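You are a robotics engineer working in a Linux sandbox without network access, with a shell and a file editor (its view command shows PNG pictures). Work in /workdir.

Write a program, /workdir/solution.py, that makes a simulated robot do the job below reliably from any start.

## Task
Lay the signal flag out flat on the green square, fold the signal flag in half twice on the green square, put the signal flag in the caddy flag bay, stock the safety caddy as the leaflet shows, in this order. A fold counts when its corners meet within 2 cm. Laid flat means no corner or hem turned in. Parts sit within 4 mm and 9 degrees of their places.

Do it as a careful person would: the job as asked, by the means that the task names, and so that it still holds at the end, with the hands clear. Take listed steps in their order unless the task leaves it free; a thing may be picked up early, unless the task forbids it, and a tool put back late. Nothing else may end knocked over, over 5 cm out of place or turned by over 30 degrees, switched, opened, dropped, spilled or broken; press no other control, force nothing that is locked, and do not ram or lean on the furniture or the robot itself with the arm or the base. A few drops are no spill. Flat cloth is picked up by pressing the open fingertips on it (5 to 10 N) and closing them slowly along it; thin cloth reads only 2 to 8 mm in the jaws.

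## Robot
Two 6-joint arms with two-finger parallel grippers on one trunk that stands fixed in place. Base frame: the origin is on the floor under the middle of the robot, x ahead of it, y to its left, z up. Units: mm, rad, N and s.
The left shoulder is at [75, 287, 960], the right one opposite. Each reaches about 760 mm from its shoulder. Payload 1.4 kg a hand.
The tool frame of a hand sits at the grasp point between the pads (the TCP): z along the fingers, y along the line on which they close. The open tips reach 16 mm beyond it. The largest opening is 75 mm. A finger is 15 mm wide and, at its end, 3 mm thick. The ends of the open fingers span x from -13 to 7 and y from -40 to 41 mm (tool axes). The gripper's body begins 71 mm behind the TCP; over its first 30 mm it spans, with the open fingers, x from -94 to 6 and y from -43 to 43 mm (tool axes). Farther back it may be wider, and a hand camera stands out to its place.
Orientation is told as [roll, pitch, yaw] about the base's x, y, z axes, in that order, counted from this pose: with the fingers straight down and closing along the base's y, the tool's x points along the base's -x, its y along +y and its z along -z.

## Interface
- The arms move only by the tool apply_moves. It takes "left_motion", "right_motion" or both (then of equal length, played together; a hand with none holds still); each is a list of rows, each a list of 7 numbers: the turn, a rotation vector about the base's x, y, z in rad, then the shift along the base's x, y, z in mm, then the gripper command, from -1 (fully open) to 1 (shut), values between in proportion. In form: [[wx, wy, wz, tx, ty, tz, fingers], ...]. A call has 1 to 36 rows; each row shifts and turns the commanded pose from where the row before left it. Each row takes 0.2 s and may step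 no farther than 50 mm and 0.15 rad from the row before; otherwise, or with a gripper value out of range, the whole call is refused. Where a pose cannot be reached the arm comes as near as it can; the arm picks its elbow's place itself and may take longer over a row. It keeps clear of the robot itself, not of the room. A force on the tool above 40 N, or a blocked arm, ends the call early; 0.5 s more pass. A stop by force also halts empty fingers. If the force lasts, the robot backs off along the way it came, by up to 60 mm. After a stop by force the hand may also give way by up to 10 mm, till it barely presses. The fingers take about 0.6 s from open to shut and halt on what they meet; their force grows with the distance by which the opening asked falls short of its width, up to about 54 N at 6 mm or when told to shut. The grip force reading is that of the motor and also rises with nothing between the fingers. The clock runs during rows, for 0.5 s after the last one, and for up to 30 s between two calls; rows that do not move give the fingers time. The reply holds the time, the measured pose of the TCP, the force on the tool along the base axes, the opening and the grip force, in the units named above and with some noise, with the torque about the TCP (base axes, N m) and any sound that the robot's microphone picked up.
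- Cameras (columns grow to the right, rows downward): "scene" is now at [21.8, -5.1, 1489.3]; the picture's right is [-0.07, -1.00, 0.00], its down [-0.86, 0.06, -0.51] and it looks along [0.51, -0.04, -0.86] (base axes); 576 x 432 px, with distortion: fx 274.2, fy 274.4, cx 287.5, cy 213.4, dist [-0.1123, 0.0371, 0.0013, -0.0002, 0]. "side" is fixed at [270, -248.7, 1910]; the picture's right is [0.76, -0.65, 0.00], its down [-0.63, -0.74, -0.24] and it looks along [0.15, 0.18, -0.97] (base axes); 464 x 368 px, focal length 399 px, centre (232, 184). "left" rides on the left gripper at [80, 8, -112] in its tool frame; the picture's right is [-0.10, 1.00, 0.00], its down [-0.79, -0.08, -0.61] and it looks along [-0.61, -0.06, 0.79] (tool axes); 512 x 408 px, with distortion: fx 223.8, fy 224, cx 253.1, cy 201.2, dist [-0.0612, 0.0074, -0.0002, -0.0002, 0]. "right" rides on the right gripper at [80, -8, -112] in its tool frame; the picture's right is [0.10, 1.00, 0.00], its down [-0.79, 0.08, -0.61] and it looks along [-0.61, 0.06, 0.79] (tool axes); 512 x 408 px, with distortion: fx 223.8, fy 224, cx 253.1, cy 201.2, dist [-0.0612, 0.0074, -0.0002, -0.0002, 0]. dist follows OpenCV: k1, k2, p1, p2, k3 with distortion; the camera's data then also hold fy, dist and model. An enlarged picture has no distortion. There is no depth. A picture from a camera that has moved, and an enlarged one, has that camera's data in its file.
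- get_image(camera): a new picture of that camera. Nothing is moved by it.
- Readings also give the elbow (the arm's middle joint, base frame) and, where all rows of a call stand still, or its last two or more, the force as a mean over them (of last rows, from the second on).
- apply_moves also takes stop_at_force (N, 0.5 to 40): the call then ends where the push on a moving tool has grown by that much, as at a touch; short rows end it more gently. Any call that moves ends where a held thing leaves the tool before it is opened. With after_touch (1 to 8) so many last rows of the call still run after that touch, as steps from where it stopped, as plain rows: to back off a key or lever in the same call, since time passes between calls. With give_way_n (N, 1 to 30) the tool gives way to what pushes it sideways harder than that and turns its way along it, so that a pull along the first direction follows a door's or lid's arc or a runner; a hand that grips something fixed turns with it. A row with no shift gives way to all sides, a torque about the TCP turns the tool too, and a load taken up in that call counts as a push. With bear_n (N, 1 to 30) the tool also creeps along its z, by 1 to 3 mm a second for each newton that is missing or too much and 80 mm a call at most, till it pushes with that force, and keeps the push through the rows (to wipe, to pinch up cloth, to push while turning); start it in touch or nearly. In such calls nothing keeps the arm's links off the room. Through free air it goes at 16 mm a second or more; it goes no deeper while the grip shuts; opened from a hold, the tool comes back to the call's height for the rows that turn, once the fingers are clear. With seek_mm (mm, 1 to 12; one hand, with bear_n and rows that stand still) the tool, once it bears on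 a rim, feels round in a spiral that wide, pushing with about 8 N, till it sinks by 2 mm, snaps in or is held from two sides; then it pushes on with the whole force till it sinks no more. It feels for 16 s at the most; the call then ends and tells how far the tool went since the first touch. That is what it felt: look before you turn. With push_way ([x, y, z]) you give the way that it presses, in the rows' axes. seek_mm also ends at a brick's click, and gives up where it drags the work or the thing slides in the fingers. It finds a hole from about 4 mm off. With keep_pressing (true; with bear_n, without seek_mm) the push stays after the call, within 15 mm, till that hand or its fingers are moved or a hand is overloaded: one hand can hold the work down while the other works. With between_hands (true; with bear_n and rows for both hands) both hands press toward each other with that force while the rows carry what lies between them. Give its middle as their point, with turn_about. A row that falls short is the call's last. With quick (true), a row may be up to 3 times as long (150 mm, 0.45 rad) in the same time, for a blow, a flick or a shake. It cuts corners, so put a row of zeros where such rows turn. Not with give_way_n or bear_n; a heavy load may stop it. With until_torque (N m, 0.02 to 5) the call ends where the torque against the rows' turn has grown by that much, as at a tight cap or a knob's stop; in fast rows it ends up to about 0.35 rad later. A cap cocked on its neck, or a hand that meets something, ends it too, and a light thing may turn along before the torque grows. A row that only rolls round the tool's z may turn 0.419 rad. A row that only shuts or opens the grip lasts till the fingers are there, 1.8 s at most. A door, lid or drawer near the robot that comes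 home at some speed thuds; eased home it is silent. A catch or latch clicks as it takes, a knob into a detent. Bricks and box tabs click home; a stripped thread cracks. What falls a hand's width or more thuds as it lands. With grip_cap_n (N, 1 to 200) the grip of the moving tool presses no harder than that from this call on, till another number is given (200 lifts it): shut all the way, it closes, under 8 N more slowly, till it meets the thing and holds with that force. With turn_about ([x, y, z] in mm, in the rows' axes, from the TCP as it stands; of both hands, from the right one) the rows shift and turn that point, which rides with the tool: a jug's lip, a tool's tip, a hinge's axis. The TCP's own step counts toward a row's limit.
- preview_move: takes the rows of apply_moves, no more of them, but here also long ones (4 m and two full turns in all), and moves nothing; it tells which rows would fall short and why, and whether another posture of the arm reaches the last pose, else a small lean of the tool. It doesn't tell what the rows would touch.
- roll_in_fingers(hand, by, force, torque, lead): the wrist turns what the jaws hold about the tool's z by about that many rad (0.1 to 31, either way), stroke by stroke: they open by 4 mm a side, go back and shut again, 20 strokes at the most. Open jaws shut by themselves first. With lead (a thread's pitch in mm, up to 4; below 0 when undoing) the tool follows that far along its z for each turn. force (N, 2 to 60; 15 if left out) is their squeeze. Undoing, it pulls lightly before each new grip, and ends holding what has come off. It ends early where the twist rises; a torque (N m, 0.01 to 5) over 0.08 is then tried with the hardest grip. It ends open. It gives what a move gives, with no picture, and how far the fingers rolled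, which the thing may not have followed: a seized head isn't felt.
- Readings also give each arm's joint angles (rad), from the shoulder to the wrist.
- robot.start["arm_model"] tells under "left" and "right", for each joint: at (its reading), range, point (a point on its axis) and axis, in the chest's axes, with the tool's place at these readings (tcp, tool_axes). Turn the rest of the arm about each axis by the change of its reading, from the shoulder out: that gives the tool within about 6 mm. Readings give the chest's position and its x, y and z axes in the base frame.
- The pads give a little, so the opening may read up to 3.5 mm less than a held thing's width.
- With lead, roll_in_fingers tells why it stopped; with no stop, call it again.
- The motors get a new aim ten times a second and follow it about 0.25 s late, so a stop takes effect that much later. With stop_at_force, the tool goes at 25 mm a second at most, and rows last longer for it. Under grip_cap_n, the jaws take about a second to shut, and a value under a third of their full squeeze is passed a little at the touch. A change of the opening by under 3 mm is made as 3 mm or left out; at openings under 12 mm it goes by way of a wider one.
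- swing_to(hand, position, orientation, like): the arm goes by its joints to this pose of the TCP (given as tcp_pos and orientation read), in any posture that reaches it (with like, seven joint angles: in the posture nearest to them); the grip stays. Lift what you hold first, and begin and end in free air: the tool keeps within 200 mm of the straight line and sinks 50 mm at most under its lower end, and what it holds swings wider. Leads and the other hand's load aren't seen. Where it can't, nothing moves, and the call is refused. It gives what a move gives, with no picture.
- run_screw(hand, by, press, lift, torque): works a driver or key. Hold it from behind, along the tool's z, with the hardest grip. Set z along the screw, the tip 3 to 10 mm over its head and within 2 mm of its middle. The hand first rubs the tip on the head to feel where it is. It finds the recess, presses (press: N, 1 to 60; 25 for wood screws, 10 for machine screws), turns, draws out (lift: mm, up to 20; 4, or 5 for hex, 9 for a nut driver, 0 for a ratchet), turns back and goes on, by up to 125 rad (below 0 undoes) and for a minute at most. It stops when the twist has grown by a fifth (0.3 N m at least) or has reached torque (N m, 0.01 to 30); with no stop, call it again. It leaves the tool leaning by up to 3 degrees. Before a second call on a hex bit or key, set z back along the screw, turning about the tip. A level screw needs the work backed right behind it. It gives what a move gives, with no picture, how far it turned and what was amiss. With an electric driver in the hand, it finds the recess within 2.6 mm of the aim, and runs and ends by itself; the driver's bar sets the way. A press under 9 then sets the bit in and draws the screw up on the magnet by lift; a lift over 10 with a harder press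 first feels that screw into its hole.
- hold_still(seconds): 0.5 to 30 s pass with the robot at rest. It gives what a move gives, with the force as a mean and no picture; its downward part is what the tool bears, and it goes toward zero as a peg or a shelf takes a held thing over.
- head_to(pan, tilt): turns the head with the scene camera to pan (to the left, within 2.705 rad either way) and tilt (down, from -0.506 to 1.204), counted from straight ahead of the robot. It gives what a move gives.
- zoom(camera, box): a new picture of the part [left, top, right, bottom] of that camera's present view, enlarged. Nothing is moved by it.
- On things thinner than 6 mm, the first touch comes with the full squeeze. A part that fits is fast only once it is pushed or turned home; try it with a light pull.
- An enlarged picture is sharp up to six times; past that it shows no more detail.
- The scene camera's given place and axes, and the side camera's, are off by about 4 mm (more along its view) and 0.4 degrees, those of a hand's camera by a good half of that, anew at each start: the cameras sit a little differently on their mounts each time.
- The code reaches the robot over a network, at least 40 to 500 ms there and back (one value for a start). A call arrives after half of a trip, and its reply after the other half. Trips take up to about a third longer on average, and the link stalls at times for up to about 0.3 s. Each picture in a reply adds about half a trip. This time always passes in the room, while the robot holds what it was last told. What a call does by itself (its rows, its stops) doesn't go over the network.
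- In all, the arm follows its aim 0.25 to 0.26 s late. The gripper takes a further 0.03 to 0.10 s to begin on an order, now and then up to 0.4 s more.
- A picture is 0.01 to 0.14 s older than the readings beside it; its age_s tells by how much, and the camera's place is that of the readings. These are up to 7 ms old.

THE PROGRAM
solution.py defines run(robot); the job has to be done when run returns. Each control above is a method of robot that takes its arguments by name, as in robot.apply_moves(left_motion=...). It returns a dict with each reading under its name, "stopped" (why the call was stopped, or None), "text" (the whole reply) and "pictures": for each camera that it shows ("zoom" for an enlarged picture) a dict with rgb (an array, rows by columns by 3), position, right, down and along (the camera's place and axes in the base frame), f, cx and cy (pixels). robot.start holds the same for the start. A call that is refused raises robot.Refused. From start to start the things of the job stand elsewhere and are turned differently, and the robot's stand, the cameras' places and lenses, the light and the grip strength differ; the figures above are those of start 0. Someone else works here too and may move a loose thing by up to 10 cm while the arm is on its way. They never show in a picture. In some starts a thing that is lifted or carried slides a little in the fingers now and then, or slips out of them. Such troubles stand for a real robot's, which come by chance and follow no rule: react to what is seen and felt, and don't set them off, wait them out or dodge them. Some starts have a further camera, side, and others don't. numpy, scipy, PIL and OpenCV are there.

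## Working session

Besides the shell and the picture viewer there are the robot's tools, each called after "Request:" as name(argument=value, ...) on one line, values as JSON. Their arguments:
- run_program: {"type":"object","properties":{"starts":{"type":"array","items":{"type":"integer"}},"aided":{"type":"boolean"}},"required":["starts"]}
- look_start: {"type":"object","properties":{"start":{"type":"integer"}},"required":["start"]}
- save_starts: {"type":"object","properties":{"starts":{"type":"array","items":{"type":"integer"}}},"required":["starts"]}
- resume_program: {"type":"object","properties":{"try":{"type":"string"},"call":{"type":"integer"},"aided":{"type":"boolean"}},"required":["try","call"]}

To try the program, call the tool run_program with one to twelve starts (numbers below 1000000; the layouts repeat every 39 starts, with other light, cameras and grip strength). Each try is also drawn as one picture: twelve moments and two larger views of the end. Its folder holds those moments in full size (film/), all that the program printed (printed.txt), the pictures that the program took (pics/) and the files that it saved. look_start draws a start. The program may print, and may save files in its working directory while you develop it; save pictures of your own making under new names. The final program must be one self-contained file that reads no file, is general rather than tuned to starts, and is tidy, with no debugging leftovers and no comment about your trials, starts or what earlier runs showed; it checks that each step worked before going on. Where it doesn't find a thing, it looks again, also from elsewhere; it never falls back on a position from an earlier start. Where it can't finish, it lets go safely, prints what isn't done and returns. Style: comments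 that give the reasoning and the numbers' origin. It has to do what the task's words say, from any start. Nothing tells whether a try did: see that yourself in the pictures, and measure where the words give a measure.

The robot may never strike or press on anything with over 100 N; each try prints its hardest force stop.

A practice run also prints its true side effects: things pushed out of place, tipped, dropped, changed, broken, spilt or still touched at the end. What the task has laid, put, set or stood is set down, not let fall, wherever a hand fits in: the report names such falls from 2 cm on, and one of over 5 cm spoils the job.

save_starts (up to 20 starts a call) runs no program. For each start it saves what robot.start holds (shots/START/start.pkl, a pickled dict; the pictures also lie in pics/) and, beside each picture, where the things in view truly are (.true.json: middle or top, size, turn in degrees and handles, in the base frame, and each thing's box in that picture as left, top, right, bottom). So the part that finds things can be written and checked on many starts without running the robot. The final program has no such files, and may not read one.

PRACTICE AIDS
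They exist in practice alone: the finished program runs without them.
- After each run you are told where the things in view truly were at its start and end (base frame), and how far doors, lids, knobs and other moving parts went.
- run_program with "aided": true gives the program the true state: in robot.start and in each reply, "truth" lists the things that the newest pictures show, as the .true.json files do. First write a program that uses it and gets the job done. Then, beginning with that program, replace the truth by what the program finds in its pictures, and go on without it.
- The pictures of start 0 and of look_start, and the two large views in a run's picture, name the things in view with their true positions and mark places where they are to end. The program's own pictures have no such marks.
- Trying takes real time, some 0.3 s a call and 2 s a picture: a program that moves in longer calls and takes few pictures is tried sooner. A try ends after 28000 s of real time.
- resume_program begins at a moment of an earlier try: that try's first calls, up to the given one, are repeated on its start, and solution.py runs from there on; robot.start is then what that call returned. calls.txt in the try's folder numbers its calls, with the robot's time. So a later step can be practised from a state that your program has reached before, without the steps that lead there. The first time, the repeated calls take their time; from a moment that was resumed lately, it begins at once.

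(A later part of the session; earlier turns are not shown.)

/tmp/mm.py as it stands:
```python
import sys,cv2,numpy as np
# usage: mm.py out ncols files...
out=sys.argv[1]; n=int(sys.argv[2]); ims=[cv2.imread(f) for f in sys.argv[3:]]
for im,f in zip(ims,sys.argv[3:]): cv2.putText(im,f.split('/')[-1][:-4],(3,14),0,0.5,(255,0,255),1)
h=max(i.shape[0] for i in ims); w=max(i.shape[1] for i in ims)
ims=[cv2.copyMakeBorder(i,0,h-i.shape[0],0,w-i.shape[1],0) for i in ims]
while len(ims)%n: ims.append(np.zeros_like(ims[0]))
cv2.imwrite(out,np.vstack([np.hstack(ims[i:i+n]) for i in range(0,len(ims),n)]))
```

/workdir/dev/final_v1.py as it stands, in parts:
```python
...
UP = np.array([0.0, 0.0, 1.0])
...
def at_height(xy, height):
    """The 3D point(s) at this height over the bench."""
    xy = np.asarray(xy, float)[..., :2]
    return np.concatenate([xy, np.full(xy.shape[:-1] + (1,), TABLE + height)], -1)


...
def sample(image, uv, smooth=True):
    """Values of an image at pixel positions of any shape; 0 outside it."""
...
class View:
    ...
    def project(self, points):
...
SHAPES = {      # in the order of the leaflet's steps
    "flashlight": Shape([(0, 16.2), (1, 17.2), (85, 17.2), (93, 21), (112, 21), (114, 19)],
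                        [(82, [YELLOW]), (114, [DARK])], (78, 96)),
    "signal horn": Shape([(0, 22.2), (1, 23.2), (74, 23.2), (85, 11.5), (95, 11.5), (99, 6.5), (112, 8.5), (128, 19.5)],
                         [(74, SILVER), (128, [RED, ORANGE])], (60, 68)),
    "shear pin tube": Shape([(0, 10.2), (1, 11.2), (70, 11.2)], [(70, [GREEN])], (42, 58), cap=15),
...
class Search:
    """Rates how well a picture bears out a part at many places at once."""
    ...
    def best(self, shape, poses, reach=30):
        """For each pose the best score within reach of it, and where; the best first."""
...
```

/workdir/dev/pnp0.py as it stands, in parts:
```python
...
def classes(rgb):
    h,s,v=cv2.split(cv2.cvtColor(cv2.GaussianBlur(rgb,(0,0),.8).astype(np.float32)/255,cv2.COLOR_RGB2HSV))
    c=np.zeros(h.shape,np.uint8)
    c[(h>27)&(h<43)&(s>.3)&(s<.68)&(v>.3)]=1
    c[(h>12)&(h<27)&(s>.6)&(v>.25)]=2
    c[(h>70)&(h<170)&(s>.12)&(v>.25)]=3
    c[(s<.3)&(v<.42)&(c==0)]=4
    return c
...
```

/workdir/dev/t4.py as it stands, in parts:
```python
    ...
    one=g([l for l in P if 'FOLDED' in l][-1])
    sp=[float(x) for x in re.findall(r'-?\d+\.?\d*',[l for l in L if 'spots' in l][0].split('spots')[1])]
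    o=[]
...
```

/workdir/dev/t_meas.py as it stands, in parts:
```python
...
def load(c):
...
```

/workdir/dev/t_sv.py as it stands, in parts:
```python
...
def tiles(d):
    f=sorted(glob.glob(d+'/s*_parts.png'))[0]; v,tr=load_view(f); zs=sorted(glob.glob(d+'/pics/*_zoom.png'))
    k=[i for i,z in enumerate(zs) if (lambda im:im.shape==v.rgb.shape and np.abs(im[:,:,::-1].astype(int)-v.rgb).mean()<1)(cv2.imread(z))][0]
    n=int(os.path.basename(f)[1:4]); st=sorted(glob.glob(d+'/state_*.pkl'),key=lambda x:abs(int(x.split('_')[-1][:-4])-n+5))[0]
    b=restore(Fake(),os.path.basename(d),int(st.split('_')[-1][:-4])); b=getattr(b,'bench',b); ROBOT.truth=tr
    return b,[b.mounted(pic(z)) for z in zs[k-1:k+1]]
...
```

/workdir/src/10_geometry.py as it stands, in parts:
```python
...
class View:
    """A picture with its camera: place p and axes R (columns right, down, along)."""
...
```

```bash
cd /workdir; ls runs/141_start108/pics | grep png | tail -22 | tr '\n' ' '; echo; ls runs/141_start102/pics | grep png | tail -48 | tr '\n' ' '; echo; grep -n "" runs/141_start102/calls.txt | tail -5 | cut -c1-200; sed -n 1,165p src/60_parts.py; sed -n 1,110p src/10_geometry.py | grep -n "def colour_classes" -A40
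```

```text
280_zoom.png 283_right.png 286_right.png 290_right.png 293_right.png 297_scene.png 298_zoom.png 301_scene.png 302_zoom.png 303_zoom.png 304_scene.png 305_zoom.png 306_zoom.png 307_zoom.png 308_zoom.png 312_scene.png 313_zoom.png 314_zoom.png 317_right.png 321_right.png 324_right.png 328_right.png 
311_zoom.png 322_zoom.png 325_zoom.png 337_zoom.png 352_zoom.png 355_zoom.png 359_scene.png 360_zoom.png 363_scene.png 364_zoom.png 365_zoom.png 368_zoom.png 373_scene.png 374_zoom.png 377_scene.png 378_zoom.png 379_zoom.png 382_zoom.png 387_scene.png 388_zoom.png 391_scene.png 392_zoom.png 393_zoom.png 396_zoom.png 400_scene.png 401_zoom.png 404_scene.png 405_zoom.png 406_zoom.png 409_zoom.png 413_scene.png 414_zoom.png 417_scene.png 418_zoom.png 419_zoom.png 422_zoom.png 426_scene.png 427_zoom.png 430_scene.png 431_zoom.png 432_zoom.png 435_zoom.png 439_scene.png 440_zoom.png 443_scene.png 444_zoom.png 445_zoom.png 448_zoom.png 
399:399 1047.8 s zoom
400:400 1082.2 s apply_moves
401:401 1083.5 s hold_still
402:402 1083.8 s zoom
403:403 1088.2 s apply_moves
# ---------------------------------------------------------------------------
# Seeing the parts
# ---------------------------------------------------------------------------
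def frame_of(axis):
    """Axes whose z is the given direction."""
    pivot = np.cross(UP, axis)
    return turn(unit(pivot + (1e-9, 0, 0)) * math.atan2(length(pivot), axis[2]))


class Shape:
    """A round part. Its profile is a list of (height, radius) from the foot up; colours
    tells which classes its side shows up to which height; grips between which heights it is
    held; cap how far under the top the groove of a cap runs. A part's pose is (foot, axis)."""

    def __init__(self, profile, colours, grips, cap=None):
        self.heights, self.radii = np.array(profile, float).T
        self.height, self.width = self.heights[-1], 2 * self.radii.max()
        self.colours, self.grips, self.cap = colours, grips, cap

    def radius(self, height):
        return np.interp(height, self.heights, self.radii)

    def middle(self, foot, axis):
        return foot + axis * self.height / 2

    def lying(self, spot, yaw):
        """The pose in which it lies over a spot of something level, its top toward a heading.
        It rests on the two rims that stand out most on either side of its weight."""
        weight = 0.4 * self.height
        pairs = [[i, j] for i in np.flatnonzero(self.heights <= weight) for j in np.flatnonzero(self.heights > weight)]
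        pair = max(pairs, key=lambda pair: np.interp(weight, self.heights[pair], self.radii[pair]))
        slope, base = np.polyfit(self.heights[pair], self.radii[pair], 1)
        axis = unit([*toward(yaw), slope])
        return spot + UP * (base + slope * self.height / 2) - axis * self.height / 2, axis

    def leaning(self, floor, room, yaw):
        """The pose in which it leans toward a heading in a hole that is too wide for it:
        its foot touches floor and wall, its side the rim across."""
        tilts, radius = np.linspace(0, 1.0, 60), self.radii[1]
        spans = 2 * radius / np.cos(tilts) + (FOAM - FLOOR - 2 * radius * np.sin(tilts)) * np.tan(tilts)
        tilt = np.interp(2 * room, spans, tilts)
        foot = floor + np.r_[toward(yaw) * (radius * math.cos(tilt) - room), radius * math.sin(tilt)]
        return foot, np.r_[toward(yaw) * math.sin(tilt), math.cos(tilt)]

    def outline(self, foot, axis, eye, spacing=4.0):
        """The edges that show from the eye: the two flanks and the rims."""
        axes = frame_of(axis)
        eye = (eye - foot) @ axes
        out, bearing = length(eye[:2]), heading(eye)
        slopes = np.diff(self.radii) / np.diff(self.heights)
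        # A side with the slope s faces the eye where cos(angle from the eye) exceeds this.
        limits = (self.radii[:-1] + slopes * (eye[2] - self.heights[:-1])) / max(out, 1e-6)
        points, along = [], []
        for low, high, slope, limit in zip(self.heights, self.heights[1:], slopes, limits):
            for sign in (-1, 1) if abs(limit) < 1 else ():
                radial = toward(bearing + sign * math.acos(limit))
                for height in np.arange(low + 2, high - 1, spacing):
                    points.append([*(radial * self.radius(height)), height])
                    along.append([*(radial * slope), 1.0])
        faces = np.r_[-2 if eye[2] < 0 else 2, limits, -2 if eye[2] > self.height else 2]
        for k, (height, radius) in enumerate(zip(self.heights, self.radii)):
            for angle in np.arange(-math.pi, math.pi, spacing / radius):
                if math.cos(angle) > min(faces[k:k + 2]):
                    points.append([*(toward(bearing + angle) * radius), height])
                    along.append([*toward(bearing + angle + math.pi / 2), 0.0])
        points, along = np.array(points), unit(along)
        rays = points[:, None] + unit(eye - points)[:, None] * np.arange(2.0, 130, 2)[:, None]
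        hidden = ((np.hypot(rays[..., 0], rays[..., 1]) < self.radius(rays[..., 2]) - 0.5)
                  & (rays[..., 2] > 0.5) & (rays[..., 2] < self.height - 0.5)).any(1)
        points, along = points[~hidden], along[~hidden]
        return Outline(foot + points @ axes.T, along @ axes.T, np.cross(along, eye - points) @ axes.T, ANY, ANY)

    def patches(self, foot, axis, eye):
        """Points on the side that faces the eye, and the colours they have (bit sets)."""
        facing = unit(np.cross(np.cross(axis, eye - foot), axis))
        points, bits, low = [], [], 0
        for high, classes in self.colours:
            for height in np.arange(low + 4, high - 3, 7.0):
                for angle in (-0.7, 0, 0.7):
                    points.append(foot + axis * height + turn(axis * angle) @ facing * self.radius(height))
                    bits.append(sum(1 << c for c in classes))
            low = high
        return np.array(points), np.array(bits)


SILVER = [PALE, DARK, WOOD, OTHER]
SHAPES = {      # in the order of the leaflet's steps
    "flashlight": Shape([(0, 16.2), (1, 17.2), (85, 17.2), (93, 21), (112, 21), (114, 19)],
                        [(82, [YELLOW]), (114, [DARK])], (78, 96)),
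    "signal horn": Shape([(0, 22.2), (1, 23.2), (74, 23.2), (85, 11.5), (95, 11.5), (99, 6.5), (112, 8.5), (128, 19.5)],
                         [(74, SILVER), (128, [RED, ORANGE])], (60, 68)),
    "shear pin tube": Shape([(0, 10.2), (1, 11.2), (70, 11.2)], [(70, [GREEN])], (42, 58), cap=15),
    "spare plug tube": Shape([(0, 12.2), (1, 13.2), (100, 13.2)], [(100, [BLUE])], (50, 88), cap=15),
    "large bung": Shape([(0, 19.3), (1, 20.3), (14, 20.3), (85, 12.3)], [(85, [WOOD])], (48, 72)),
    "medium bung": Shape([(0, 14.3), (1, 15.3), (14, 15.3), (72, 9.3)], [(72, [WOOD])], (44, 62)),
    "small bung": Shape([(0, 9.3), (1, 10.3), (14, 10.3), (60, 6.3)], [(60, [WOOD])], (42, 52)),
    "patch tub": Shape([(0, 17.7), (1, 18.7), (76, 18.7)], [(76, [RED, ORANGE])], (44, 64), cap=15),
}


class Search:
    """Rates how well a picture bears out a part at many places at once."""

    def __init__(self, view, caddy, near, step):
        """Places are tried so many mm apart, round about a point."""
        self.view, self.caddy, self.step = view, caddy, step
        # The bench's grain is soft, so its slope is alike at both scales and cancels.
        image = view.rgb.astype(np.float32)
        slopes = [[ndimage.gaussian_filter(image, (scale, scale, 0), order=order) for order in ((0, 1, 0), (1, 0, 0))]
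                  for scale in (1.0, 3.0)]
        width = 1 + 2 * round(0.5 * step * view.f[0] / length(near - view.p))
        layers = []
        for x, y in map(toward, np.arange(12) * math.pi / 12):
            across, along, soft = (np.linalg.norm(a * dx + b * dy, axis=2) for (dx, dy), a, b in
                                   ((slopes[0], x, y), (slopes[0], -y, x), (slopes[1], x, y)))
            sharp = np.maximum(across - np.maximum(along, 0.8 * soft) - 0.4, 0)
            layers.append(cv2.GaussianBlur(cv2.dilate(sharp / (sharp + 1.5), np.ones((width, width))), (0, 0), 0.7))
        self.edges = np.array(layers)

    def edge_score(self, points, along, shifts):
        """How strong an edge runs along those of these points that are in view, for each shift."""
        view = self.view
        run = view.project(points + along) - view.project(points)
        layer = np.round(np.arctan2(run[:, 0], -run[:, 1]) * 12 / math.pi).astype(int) % 12
        uv = view.project(points + shifts[:, None])
        u, v = np.moveaxis(np.clip(np.round(uv), 0, view.size - 1).astype(int), -1, 0)
        seen = view.inside(uv, 1) & (view.classes[v, u] > 0)
        return (self.edges[layer, v, u] * seen).sum(1) / np.maximum(seen.sum(1), 0.6 * len(points) + 1e-6)

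    def rate(self, shape, foot, axis, shifts):
        """Scores from 0 to 1 for the part at a pose shifted by each of these (30 mm at most)."""
        view, outline = self.view, shape.outline(foot, axis, self.view.p, spacing=5.0)
        points, bits = shape.patches(foot, axis, view.p)
        shown, painted = self.in_sight(outline.points), self.in_sight(points)
        seen = sample(view.classes, view.project(points[painted] + shifts[:, None]), smooth=False).astype(int)
        colours = ((1 << seen) & bits[painted] > 0).sum(1) / np.maximum((seen > 0).sum(1), 0.4 * painted.sum() + 1e-6)
        return self.edge_score(outline.points[shown], outline.along[shown], shifts) * (0.2 + 0.8 * colours)

    def in_sight(self, points):
        """Which points are not down in the foam."""
        return (points[:, 2] > TABLE + FOAM) | ~within(local(self.caddy, points), FOAM_SIZE, 0, FOAM_MIDDLE)

    def best(self, shape, poses, reach=30):
        """For each pose the best score within reach of it, and where; the best first."""
        ticks = self.step * np.arange(-(reach // self.step), reach // self.step + 1)
        shifts, found = np.array([(x, y, 0) for x in ticks for y in ticks]), []
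        for foot, axis in poses:
            scores = self.rate(shape, foot, axis, shifts)
            found.append((scores.max(), foot + shifts[scores.argmax()], axis))
        return sorted(found, key=lambda entry: -entry[0])

    def groove(self, shape, foot, axis):
        """How plainly the groove of a cap shows where this pose has it."""
        facing = unit(np.cross(np.cross(axis, self.view.p - foot), axis))
        radial = np.array([turn(axis * angle) @ facing for angle in np.linspace(-1, 1, 21)])
        ring = foot + axis * (shape.height - shape.cap) + radial * shape.width / 2
        return self.edge_score(ring, np.cross(axis, radial), np.outer(np.arange(-4, 4.1, 0.5), axis)).max()


def swivelled(shape, pose, angles):
    """A pose turned about the upright through the part's middle by each of these angles."""
    middle = shape.middle(*pose)
    return [(middle + turn(UP * angle) @ (pose[0] - middle), turn(UP * angle) @ pose[1]) for angle in angles]


61:def colour_classes(rgb):
62-    """Class of each pixel. Hue (degrees) keeps the things apart in any light:
63-    red 1-8, orange 17-23, wood 30-41, yellow 44-56, green 84-146, blue about 218."""
64-    smooth = cv2.GaussianBlur(rgb, (0, 0), 0.9).astype(np.float32) / 255
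65-    hue, sat, val = cv2.split(cv2.cvtColor(smooth, cv2.COLOR_RGB2HSV))
66-    hue = np.where(hue > 330, hue - 360, hue)
67-    classes = np.full(hue.shape, OTHER, np.uint8)
68-    classes[(sat < 0.32) & (val < 0.42)] = DARK
69-    classes[val < 0.13] = DARK
70-    classes[(sat < 0.3) & (val >= 0.42)] = PALE
71-    lit = val > 0.18
72-    classes[lit & (hue > 26) & (hue < 46) & (sat >= 0.32) & (sat < 0.7)] = WOOD
73-    classes[lit & (hue > 12) & (hue <= 26) & (sat > 0.55)] = ORANGE
74-    classes[lit & (hue <= 12) & (sat > 0.5)] = RED
75-    classes[lit & (hue > 36) & (hue < 64) & (sat > np.interp(hue, [40, 46], [0.7, 0.52]))] = YELLOW
76-    classes[(val > 0.22) & (hue > 68) & (hue < 175) & (sat > 0.12) & (classes != PALE)] = GREEN
77-    classes[(hue > 68) & (hue < 175) & (sat > 0.12) & (val >= 0.42) & (val < 0.78)] = GREEN
78-    classes[lit & (hue > 200) & (hue < 245) & (sat > 0.35)] = BLUE
79-    vivid = (val > 0.08) & (sat > 0.5)       # the tubes' shaded sides
80-    classes[vivid & (hue > 90) & (hue < 160)] = GREEN
81-    classes[vivid & (hue > 200) & (hue < 245)] = BLUE
82-    return classes
83-
84-
85-def sample(image, uv, smooth=True):
86-    """Values of an image at pixel positions of any shape; 0 outside it."""
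87-    flat = np.clip(uv, -1e4, 1e4).reshape(-1, 2).astype(np.float32)
88-    count = len(flat)
89-    flat = np.vstack([flat, np.zeros((-count % 256 + 256, 2), np.float32)])  # remap wants a 2D block
90-    out = cv2.remap(image, flat.reshape(-1, 256, 2), None,
91-                    cv2.INTER_LINEAR if smooth else cv2.INTER_NEAREST)
92-    return out.reshape(len(flat), -1)[:count].reshape(uv.shape[:-1] + image.shape[2:])
93-
94-
95-class View:
96-    """A picture with its camera: place p and axes R (columns right, down, along)."""
97-
98-    def __init__(self, picture):
99-        self.rgb = np.ascontiguousarray(picture["rgb"])
100-        self.p = np.array(picture["position"], float)
101-        axes = np.array([picture["right"], picture["down"], picture["along"]], float).T
```

```bash
cd /workdir; P=runs/141_start108/pics; Q=runs/141_start102/pics; tools/mont.sh 3 $P/302_zoom.png $P/303_zoom.png $P/317_right.png $Q/431_zoom.png $Q/435_zoom.png $Q/448_zoom.png; cat tools/mont.sh; sed -n 95,135p src/10_geometry.py; sed -n 55,135p src/30_bench.py
```

```text
#!/bin/bash
# montage: ncols files...
cd /workdir; n=$1; shift; python3 tools/mm.py v/m.png $n "$@"; python3 -c "
import cv2
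im=cv2.imread('v/m.png'); k=min(1,1700/im.shape[1]); cv2.imwrite('v/m.png',cv2.resize(im,None,fx=k,fy=k,interpolation=cv2.INTER_AREA))"
class View:
    """A picture with its camera: place p and axes R (columns right, down, along)."""

    def __init__(self, picture):
        self.rgb = np.ascontiguousarray(picture["rgb"])
        self.p = np.array(picture["position"], float)
        axes = np.array([picture["right"], picture["down"], picture["along"]], float).T
        self.R = Rotation.from_matrix(axes).as_matrix()
        self.f = np.array([picture["f"], picture.get("fy", picture["f"])], float)
        self.centre = np.array([picture["cx"], picture["cy"]], float)
        self.dist = np.array(picture.get("dist", np.zeros(5)), float)
        self.size = np.array(self.rgb.shape[1::-1])
        self.classes = colour_classes(self.rgb)
        self.smooth = cv2.GaussianBlur(self.rgb.astype(np.float32), (0, 0), 0.7)

    def at(self, p, R):
        """The same picture, taken to be from another pose."""
        view = copy.copy(self)
        view.p, view.R = p, R
        return view

    def nudged(self, step):
        """The same picture, its camera turned by step[:3] and shifted by step[3:6]."""
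        return self.at(self.p + step[3:6], turn(step[:3]) @ self.R)

    def project(self, points):
        q = (np.asarray(points, float) - self.p) @ self.R
        # Points far off the axis are kept out there: the lens model folds them back.
        depth = np.maximum(q[..., 2], 0.5 * np.hypot(q[..., 0], q[..., 1]) + 1e-6)
        x, y = q[..., 0] / depth, q[..., 1] / depth
        k1, k2, p1, p2, k3 = self.dist
        r = x * x + y * y
        bent = np.stack([x * k + 2 * p1 * x * y + p2 * (r + 2 * x * x),
                         y * k + p1 * (r + 2 * y * y) + 2 * p2 * x * y], -1)
        return bent * self.f + self.centre

    def slid_to(self, point, z):
        """The point moved along its line of sight to a level. A thing's size in the picture
        tells its distance to 2 % at best; what it stands on tells it better."""
        return self.p + (point - self.p) * (z - self.p[2]) / (point[2] - self.p[2])
             (wood, lambda own: -1.0 * within(own, SQUARE))], np.radians(np.arange(-88, 92, 2)), 330)
        # The flag hides up to three quarters of it.
        return pose if score > 0.12 * np.prod(SQUARE) else None

    @staticmethod
    def spot_caddy(view):
        plan = Plan(view, (100, -800), (900, 800), FOAM, 5.0)

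        def rim(own):
            return within(own, CADDY, 2) & ~within(own, FOAM_SIZE, 0, FOAM_MIDDLE)

        pose, score = plan.best_match(
            [(plan.mask(ORANGE), lambda own: 1.0 * rim(own)),
             (plan.mask(DARK), lambda own: 1.0 * within(own, FOAM_SIZE, 0, FOAM_MIDDLE)),
             (plan.mask(WOOD, GREEN), lambda own: -1.0 * within(own, CADDY))],
            np.radians(np.arange(-180, 180, 3)), 210)
        return pose if score > 0.3 * np.prod(CADDY) else None

    def survey(self):
        """Find square and caddy. Their known sizes on the level bench also show how the head
        camera sits on its mount (off by about 4 mm and 0.4 degrees)."""
        for pan, tilt in ((-0.12, 1.0), (0.25, 0.95), (-0.45, 0.95), (0.0, 0.75)):
            self.face(pan, tilt)
            wide = self.overview()
            square, caddy = self.spot_square(wide), self.spot_caddy(wide)
            if square is None or caddy is None:
                continue
            of_square = self.close_up(at_height(placed(square, box_corners(SQUARE, 25)), 0))
            of_caddy = self.close_up(at_height(placed(caddy, box_corners(CADDY, 30)), 20))

            def scene(x):
                return [(of_square.nudged(x), square_outline(x[6:9])),
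                        (of_caddy.nudged(x), caddy_outline(x[9:], wide.p))]

            fit = Fit(scene, np.r_[np.zeros(6), square, caddy],
                      np.r_[[0.007] * 3, [4.0] * 3, [30, 30, 0.1] * 2], reaches=(20, 14, 9, 5, 3, 2))
            if fit.agreeing > 300:
                self.head_error = np.r_[fit.x[:3] @ wide.R, fit.x[3:6] @ wide.R]
                self.square, self.caddy = fit.x[6:9], fit.x[9:]
                return
        raise Failed("the green square and the caddy were not found")

    def find_caddy(self):
        """Look anew where the caddy stands: it slides easily, and someone may move it."""
        for pan, tilt in ((-0.45, 1.0), (-0.12, 0.9), (-0.75, 0.9)):
            self.face(pan, tilt)
            wide = self.overview()
            caddy = self.spot_caddy(wide)
            if caddy is None:
                continue
            view = self.close_up(at_height(placed(caddy, box_corners(CADDY, 30)), 20))
            fit = Fit(lambda x: [(view, caddy_outline(x, wide.p))], caddy, [30, 30, 0.1], reaches=(20, 14, 9, 5, 3, 2))
            LOG("caddy", fit.agreeing, (fit.x - self.caddy) * (1, 1, 57.3))
            if fit.agreeing > 70:
                self.caddy = fit.x
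                return
        raise Failed("the caddy was not found")

    def hand_view(self, arm, points=None):
        """A picture from a hand, enlarged if points are given, posed by the calibration.
        Also gives the hand's reading at that moment."""
        if points is None:
            view = View(self.robot.get_image(camera=arm.side)["pictures"][arm.side])
        else:
            wide = arm.lens.at(*arm.camera_pose(*arm.pose))
            view = self.enlarge(arm.side, wide, points)
        read = arm.hand_pose(view)
        return view.at(*arm.camera_pose(*arm.calibration.true(*read))), read

    def rough_turn(self, view):
        """Before any calibration a hand is off by up to 7 degrees. Try turns of its camera
        until the colours on and round square and caddy fall into place."""
        grid = np.stack(np.meshgrid(np.arange(-240, 241, 12.0), np.arange(-240, 241, 12.0)), -1).reshape(-1, 2)
        patches = [(self.caddy, within(grid, BAY, -4, BAY_MIDDLE), FOAM, ORANGE),
                   (self.caddy, within(grid, (110, 215), 0, (95, 0)), FOAM, DARK),
                   (self.caddy, within(grid, (20, 234), 0, (180, 0)), RIM, WOOD),
                   (self.square, within(grid, SQUARE, -4) & ~within(grid, SQUARE, -30), 0, GREEN),
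                   (self.square, within(grid, SQUARE, 30) & ~within(grid, SQUARE, 4), 0, WOOD)]
        points = np.vstack([at_height(placed(pose, grid[part]), height) for pose, part, height, _ in patches])
        wanted = np.concatenate([np.full(part.sum(), colour) for _, part, _, colour in patches])
```

View /workdir/v/m.png

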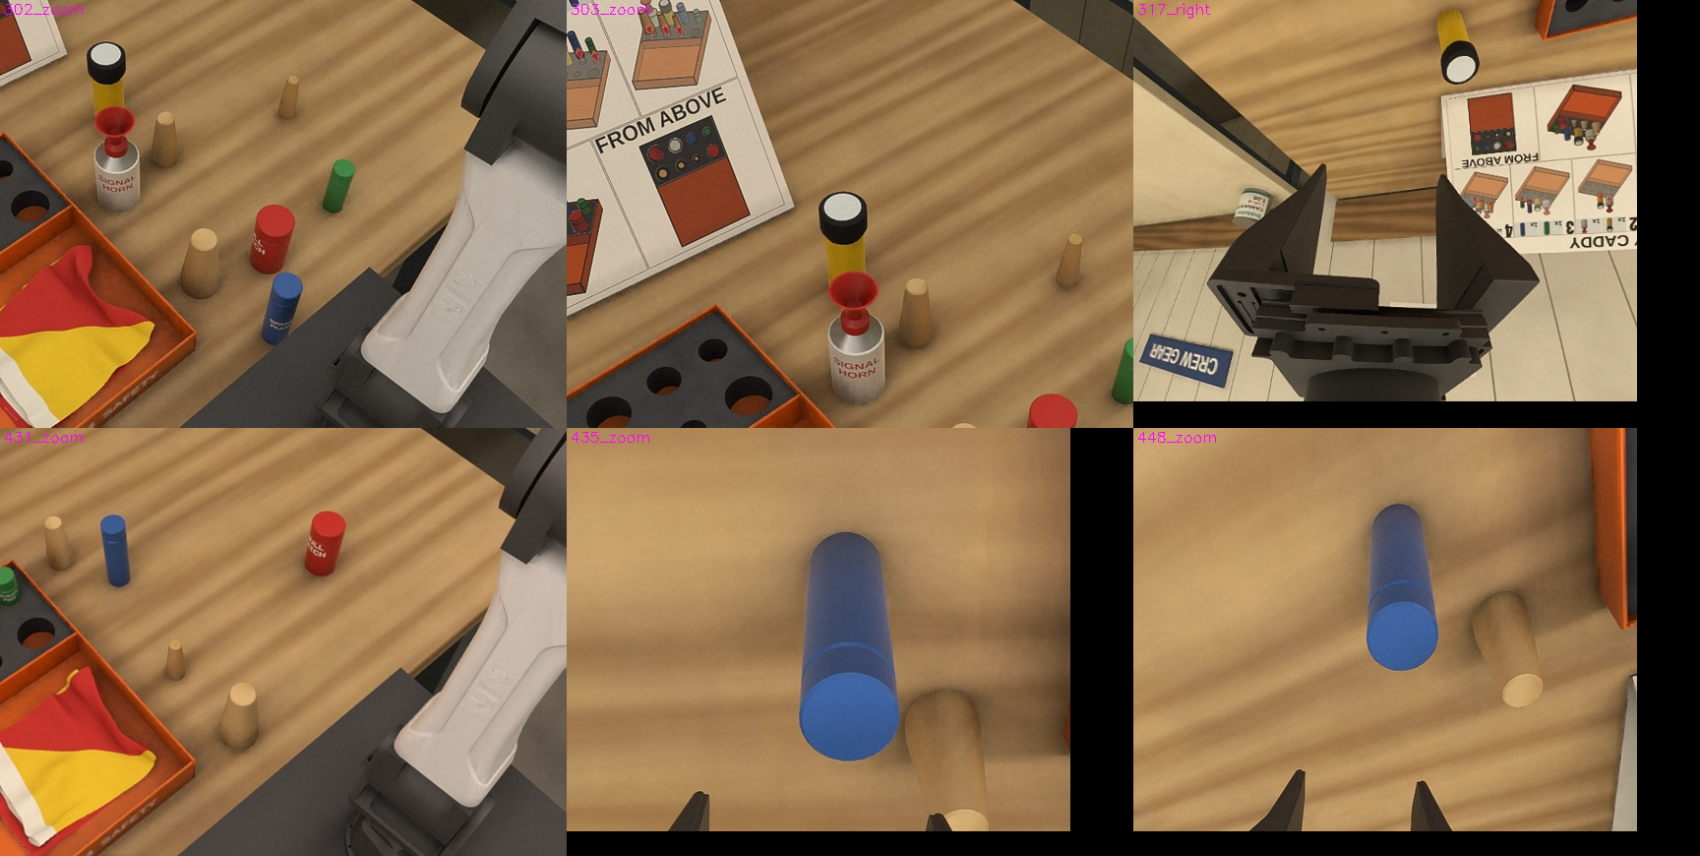

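```bash
cd /workdir; P=runs/141_start108/pics; tools/mont.sh 4 $P/283_right.png $P/286_right.png $P/290_right.png $P/293_right.png $P/317_right.png $P/321_right.png $P/324_right.png $P/328_right.png; cat > /tmp/a1.py <<'E'
import json,cv2,numpy as np,time
exec(open('/workdir/dev/final_v1.py').read())
np.set_printoptions(precision=2,suppress=True,linewidth=200)
def view(f):
    d=json.load(open(f+'.json')); d['rgb']=cv2.imread(f+'.png')[:,:,::-1]; return View(d)
Q='/workdir/runs/141_start102/pics/'; P='/workdir/runs/141_start108/pics/'
print(json.load(open(Q+'435_zoom.json')))
for f,pts in ((Q+'435_zoom',[(280,130),(280,170),(280,200),(255,170),(308,170),(280,232),(280,290)]),(Q+'448_zoom',[(265,100),(265,130),(268,165),(268,205)])):
    v=view(f); h=cv2.cvtColor(cv2.GaussianBlur(v.rgb,(0,0),.9).astype(np.float32)/255,cv2.COLOR_RGB2HSV)
    for x,y in pts: print(h[y,x],v.classes[y,x])
for f in ('302_zoom','303_zoom'):
    v=view(P+f); s=Search(v,np.array([400,-185,0.]),np.array([500,-400,740.]),2.)
    print(f,[(n,s.best(SHAPES[n],[(np.array([*p,740.]),UP)],20)[0][:2]) for n,p in (('flashlight',(520,-419)),('signal horn',(432,-360)))])
E
python3 /tmp/a1.py; grep -h "confirm " runs/141_*/log.txt | awk '{n=$3" "$4; s=$NF; if(!(n in m)||s<m[n])m[n]=s; t[n]+=s;c[n]++} END{for(n in m)print n,m[n],t[n]/c[n],c[n]}' | grep -v "0\.[0-9]* 0\.[0-9]* 0\.[0-9]* 1$" | sort | head -30; grep -h "confirm " runs/141_*/log.txt runs/137_*/log.txt | awk '$NF<0.7' | sort -k3 | head -40; grep -n "def least_tilt" -A14 src/30_bench.py; grep -n "def hide_hull" -A10 src/10_geometry.py
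```

```text
{'position': [372.3, -351.0, 1003.1], 'right': [0.0067, 0.9998, -0.0209], 'down': [0.6294, 0.012, 0.7771], 'along': [0.7771, -0.0185, -0.6292], 'f': 732.5, 'cx': 268.1, 'cy': 488.8, 'age_s': 0.099}
[228.89   0.28   0.37] 4
[223.08   0.38   0.4 ] 8
[221.86   0.42   0.4 ] 8
[231.11   0.25   0.42] 4
[227.03   0.34   0.42] 9
[221.33   0.44   0.4 ] 8
[217.42   0.61   0.6 ] 8
[230.4    0.26   0.37] 4
[225.     0.36   0.4 ] 8
[222.67   0.43   0.41] 8
[216.73   0.61   0.63] 8
302_zoom [('flashlight', (np.float64(0.5444346646465862), array([ 528., -411.,  740.]))), ('signal horn', (np.float64(0.8156157027381622), array([ 438., -352.,  740.])))]
303_zoom [('flashlight', (np.float64(0.5202672091176611), array([ 528., -411.,  740.]))), ('signal horn', (np.float64(0.8391580667294974), array([ 438., -352.,  740.])))]
flashlight 0.66 0.66 0.66 3
flashlight 0.68 0.68 0.68 2
flashlight 0.71 0.71 0.71 2
large bung 0.58 0.672 10
medium bung 0.65 0.719 10
patch tub 0.76 0.84 10
shear pin 0.73 0.821818 11
signal horn 0.56 0.700909 11
small bung 0.6 0.717 10
spare plug 0.24 0.585 18
1682 #246 confirm flashlight 0.63
1533 #231 confirm flashlight 0.64
1597 #226 confirm flashlight 0.64
1568 #283 confirm flashlight 0.65
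1373 #224 confirm flashlight 0.67
1442 #225 confirm flashlight 0.69
1694 #234 confirm flashlight 0.69
2248 #542 confirm large bung 0.59
1572 #337 confirm large bung 0.63
2001 #390 confirm large bung 0.66
1616 #365 confirm medium bung 0.62
1891 #385 confirm medium bung 0.62
2284 #570 confirm medium bung 0.64
2057 #423 confirm medium bung 0.67
1674 #362 confirm medium bung 0.68
1841 #366 confirm medium bung 0.68
1720 #273 confirm signal horn 0.56
1574 #261 confirm signal horn 0.66
1734 #263 confirm signal horn 0.69
2326 #599 confirm small bung 0.46
2398 #621 confirm small bung 0.47
2103 #452 confirm small bung 0.63
1664 #394 confirm small bung 0.67
1930 #409 confirm small bung 0.67
1728 #391 confirm small bung 0.68
1749 #313 confirm spare plug tube 0.45
1533 #311 confirm spare plug tube 0.52
1802 #332 confirm spare plug tube 0.63
1565 confirm flashlight 0.64
1583 confirm flashlight 0.66
1723 confirm flashlight 0.66
2051 confirm flashlight 0.66
1553 confirm flashlight 0.67
1421 confirm flashlight 0.68
1755 confirm flashlight 0.68
1728 confirm large bung 0.58
1670 confirm large bung 0.61
1662 confirm large bung 0.64
1731 confirm large bung 0.66
1935 confirm large bung 0.66
176:    def least_tilt(self, arm, p, spin=0.0, slack=0.12):
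177-        """The most upright tool axes with which an arm reaches a point."""
178-        for tilt in np.radians(np.arange(0, 61, 5)):
179-            R = tool_axes(arm.azimuth(p), tilt, spin)
180-            if arm.slack(p, R) > slack:
181-                break
182-        return R
183-
184-    def calibrate(self, arm, stations):
185-        """Sight the bench from stations (xy, height, spin) until the arm knows its errors."""
186-        for xy, height, spin in stations:
187-            p = at_height(xy, height)
188-            arm.travel(p, self.least_tilt(arm, p, spin), opening=FULL_GAP, clear=110)
189-            arm.rest()
190-            self.sight(arm)
144:    def hide_hull(self, points, margin):
145-        """Hide what lies behind a body that spans these points, and some mm round it."""
146-        offsets = margin * np.array([self.R[:, :2] @ toward(k * math.pi / 3) for k in range(6)])
147-        self.hide(cv2.convexHull(self.project(points[:, None] + offsets).reshape(-1, 2).astype(np.float32))[:, 0])
148-
149-
150-class Plan:
151-    """A picture redrawn as a map of the level plane at some height; rows run along x."""
152-
153-    def __init__(self, view, low, high, height, step):
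154-        self.low, self.step = np.array(low, float), step
```

View /workdir/v/m.png

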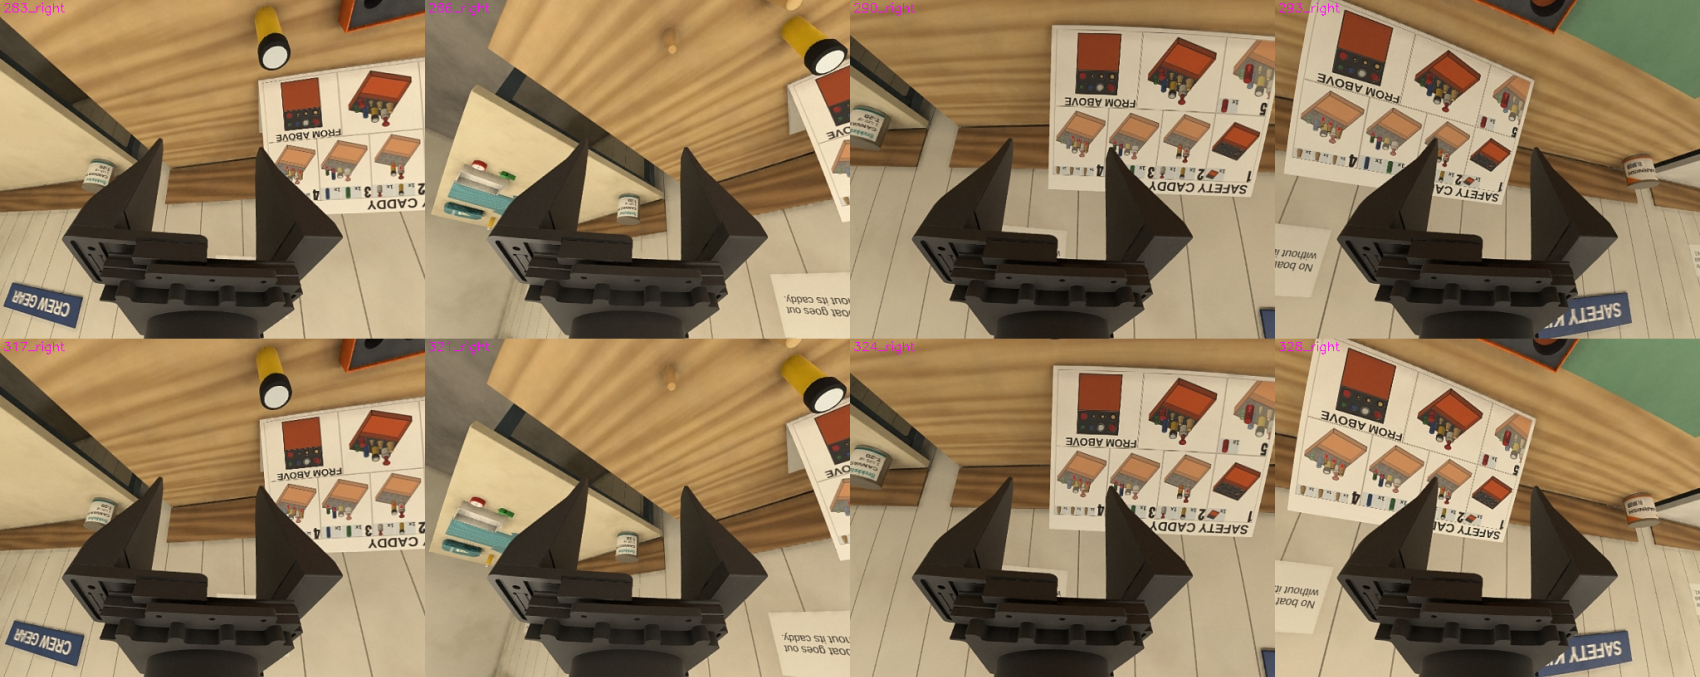

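```bash
cd /workdir; for s in 100 101 102 103 104 105 106 107 108 109 110 111; do echo == $s $(grep -c tow runs/141_start$s/log.txt) tows; sed -n '/MARK lay the flag flat/,/MARK put the flag in its bay/p' runs/141_start$s/log.txt | grep "pinched\|FOLDED\|bay\|STOPPED" | cut -c6-120 | sed 's/array//g' | tr '\n' '|'; echo; done; head -3 runs/141_start100/calls.txt; ls runs/141_start100/pics | grep png | tr '\n' ' '
```

```text
== 100 4 tows
pinched 1.7 1.7|FOLDED (([385.5,  69.9,  -1. ]), ([136.4, 378. ]))|pinched 2.6|FOLDED (([352.8, -37.6,  -4.9]), ([142. , 170.7]))|bay 15300 0|MARK put the flag in its bay|
== 101 4 tows
pinched 1.9 1.7|FOLDED (([378.5, 142.8,  -1.3]), ([148.7, 380.9]))|pinched 2.1|FOLDED (([396.4,  38.5,  -1.1]), ([136.3, 162.3]))|bay 15180 0|MARK put the flag in its bay|
== 102 4 tows
pinched 1.8 1.8|FOLDED (([378.3, 230.1,  -0. ]), ([139.3, 376.6]))|pinched 2.2|FOLDED (([304.2, 135.8,  -6.8]), ([128.8, 160.9]))|bay 14044 0|MARK put the flag in its bay|
== 103 4 tows
pinched 1.6 1.7|FOLDED (([386. , 229. ,   1.4]), ([139.3, 373.7]))|pinched 2.0|FOLDED (([395.1, 132.2,  -3.9]), ([143.6, 155.7]))|bay 14620 0|MARK put the flag in its bay|
== 104 4 tows
pinched 1.6 1.3|FOLDED (([381.2, 130.3,  -1.2]), ([138.8, 375.1]))|pinched 2.1|FOLDED (([339.7,  20.1,   2.1]), ([135.3, 168.3]))|bay 15228 0|MARK put the flag in its bay|
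== 105 4 tows
pinched 1.7 1.4|FOLDED (([377.5, 183.5,   0.5]), ([139.4, 375.2]))|pinched 2.2|FOLDED (([299.4,  76.4,   0.7]), ([136.4, 160.8]))|bay 14484 0|MARK put the flag in its bay|
== 106 5 tows
pinched 1.9 1.7|FOLDED (([372.3, 171.4,   1.1]), ([134.5, 374.8]))|pinched 2.3|FOLDED (([351.3,  71. , -11.7]), ([129.6, 157.5]))|bay 13968 0|MARK put the flag in its bay|
== 107 5 tows
pinched 1.9 1.6|FOLDED (([380. , 194.2,   1.7]), ([135.4, 365.7]))|pinched 2.5|FOLDED (([348.8,  55. ,  -7.4]), ([136.8, 162.8]))|bay 14720 0|MARK put the flag in its bay|
== 108 6 tows
pinched 1.7 1.7|FOLDED (([375.1, 174.9,   1.1]), ([139.2, 375.1]))|pinched 2.0|FOLDED (([298.2,  78.5,  -3.4]), ([133.8, 158.4]))|bay 14860 0|MARK put the flag in its bay|
== 109 5 tows
STOPPED stopped in row 5 (right hand): the held thing left the tool; the commanded pose is now the measured one|pinched 1.8 0.0|pinched 1.9|FOLDED (([372.7, 192.6,   0.9]), ([137.8, 375.1]))|pinched 2.1|FOLDED (([351.1,  93.9,   0.8]), ([125.6, 160.8]))|bay 13328 0|MARK put the flag in its bay|
== 110 4 tows
pinched 2.0 1.9|FOLDED (([381.3, 131.1,  -0.3]), ([137.9, 373.5]))|pinched 2.0|FOLDED (([298.8,  33.4,  -3.1]), ([138.2, 155.4]))|bay 14832 0|MARK put the flag in its bay|
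== 111 4 tows
pinched 1.7 1.7|FOLDED (([379.1, 282.5,  -2.5]), ([128.1, 373. ]))|pinched 2.0|FOLDED (([337.8, 183.5,  -9.9]), ([130.2, 165.5]))|bay 15264 0|MARK put the flag in its bay|
1 5.9 s apply_moves
2 9.2 s apply_moves
3 10.5 s head_to
000_left.png 000_right.png 000_scene.png 000_side.png 007_scene.png 008_zoom.png 009_zoom.png 013_left.png 016_left.png 020_left.png 023_left.png 027_left.png 031_left.png 034_left.png 038_left.png 042_left.png 047_right.png 051_right.png 055_right.png 058_right.png 062_right.png 065_right.png 069_right.png 074_scene.png 075_zoom.png 090_scene.png 091_zoom.png 106_scene.png 107_zoom.png 119_scene.png 120_zoom.png 146_scene.png 147_zoom.png 158_scene.png 159_zoom.png 170_scene.png 171_zoom.png 192_scene.png 193_zoom.png 232_scene.png 233_zoom.png 236_scene.png 237_zoom.png 254_scene.png 255_zoom.png 256_zoom.png 257_scene.png 258_zoom.png 261_scene.png 262_zoom.png 263_zoom.png 266_zoom.png 278_zoom.png 289_zoom.png 293_zoom.png 304_zoom.png 319_zoom.png 322_zoom.png 334_zoom.png 348_zoom.png 351_zoom.png 363_zoom.png 379_zoom.png 383_zoom.png 394_zoom.png 410_zoom.png 413_zoom.png 424_zoom.png 440_zoom.png 443_zoom.png 454_zoom.png 472_zoom.png 475_zoom.png 486_zoom.png 498_zoom.png 
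```

```bash
cd /workdir; cat > /tmp/a2.py <<'E'
import json,cv2,numpy as np,glob,sys,os
exec(open('/workdir/dev/final_v1.py').read())
def view(f):
    d=json.load(open(f+'.json')); d['rgb']=cv2.imread(f+'.png')[:,:,::-1]; return View(d)
import re
rows=[]
for s in range(100,112):
    d='/workdir/runs/141_start%d/'%s; L=open(d+'log.txt').read().split('\n')
    zs=sorted(glob.glob(d+'pics/*_zoom.png')); n=sum('SPREAD' in l for l in L)
    F=[[float(x) for x in re.findall(r'-?\d+\.?\d*',l.split('FOLDED')[1])] for l in L if 'FOLDED' in l]
    one,two,bay=zs[2+n],zs[3+n],zs[6+n]
    def plan(f,c,size,z):
        v=view(f[:-4]); xs=np.arange(size[0]/2,-size[0]/2,-.75); ys=np.arange(size[1]/2,-size[1]/2,-.75)
        P=np.stack(np.meshgrid(c[0]+xs,c[1]+ys,indexing='ij'),-1); im=sample(v.rgb,v.project(at_height(P,z)))[:,:,::-1].copy()
        cv2.putText(im,str(s),(2,16),0,.6,(255,0,255),2); return im
    rows.append(np.vstack([plan(two,F[1],(195,210),3),plan(bay,(np.array(json.load(open(bay[:-4]+'.json'))['position'][:2])*0+[ {100:387,101:437,102:337,103:437,104:387,105:337,106:387,107:387,108:337,109:387,110:337,111:387}[s]-5,{100:-285,101:-235,102:-135,103:-135,104:-235,105:-185,106:-185,107:-185,108:-185,109:-185,110:-235,111:-85}[s]-10]),(195,210),8)]))
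cv2.imwrite('/workdir/v/m.png',np.vstack([np.hstack(rows[:6]),np.hstack(rows[6:])]))
E
python3 /tmp/a2.py
```

```text
(no output)
```

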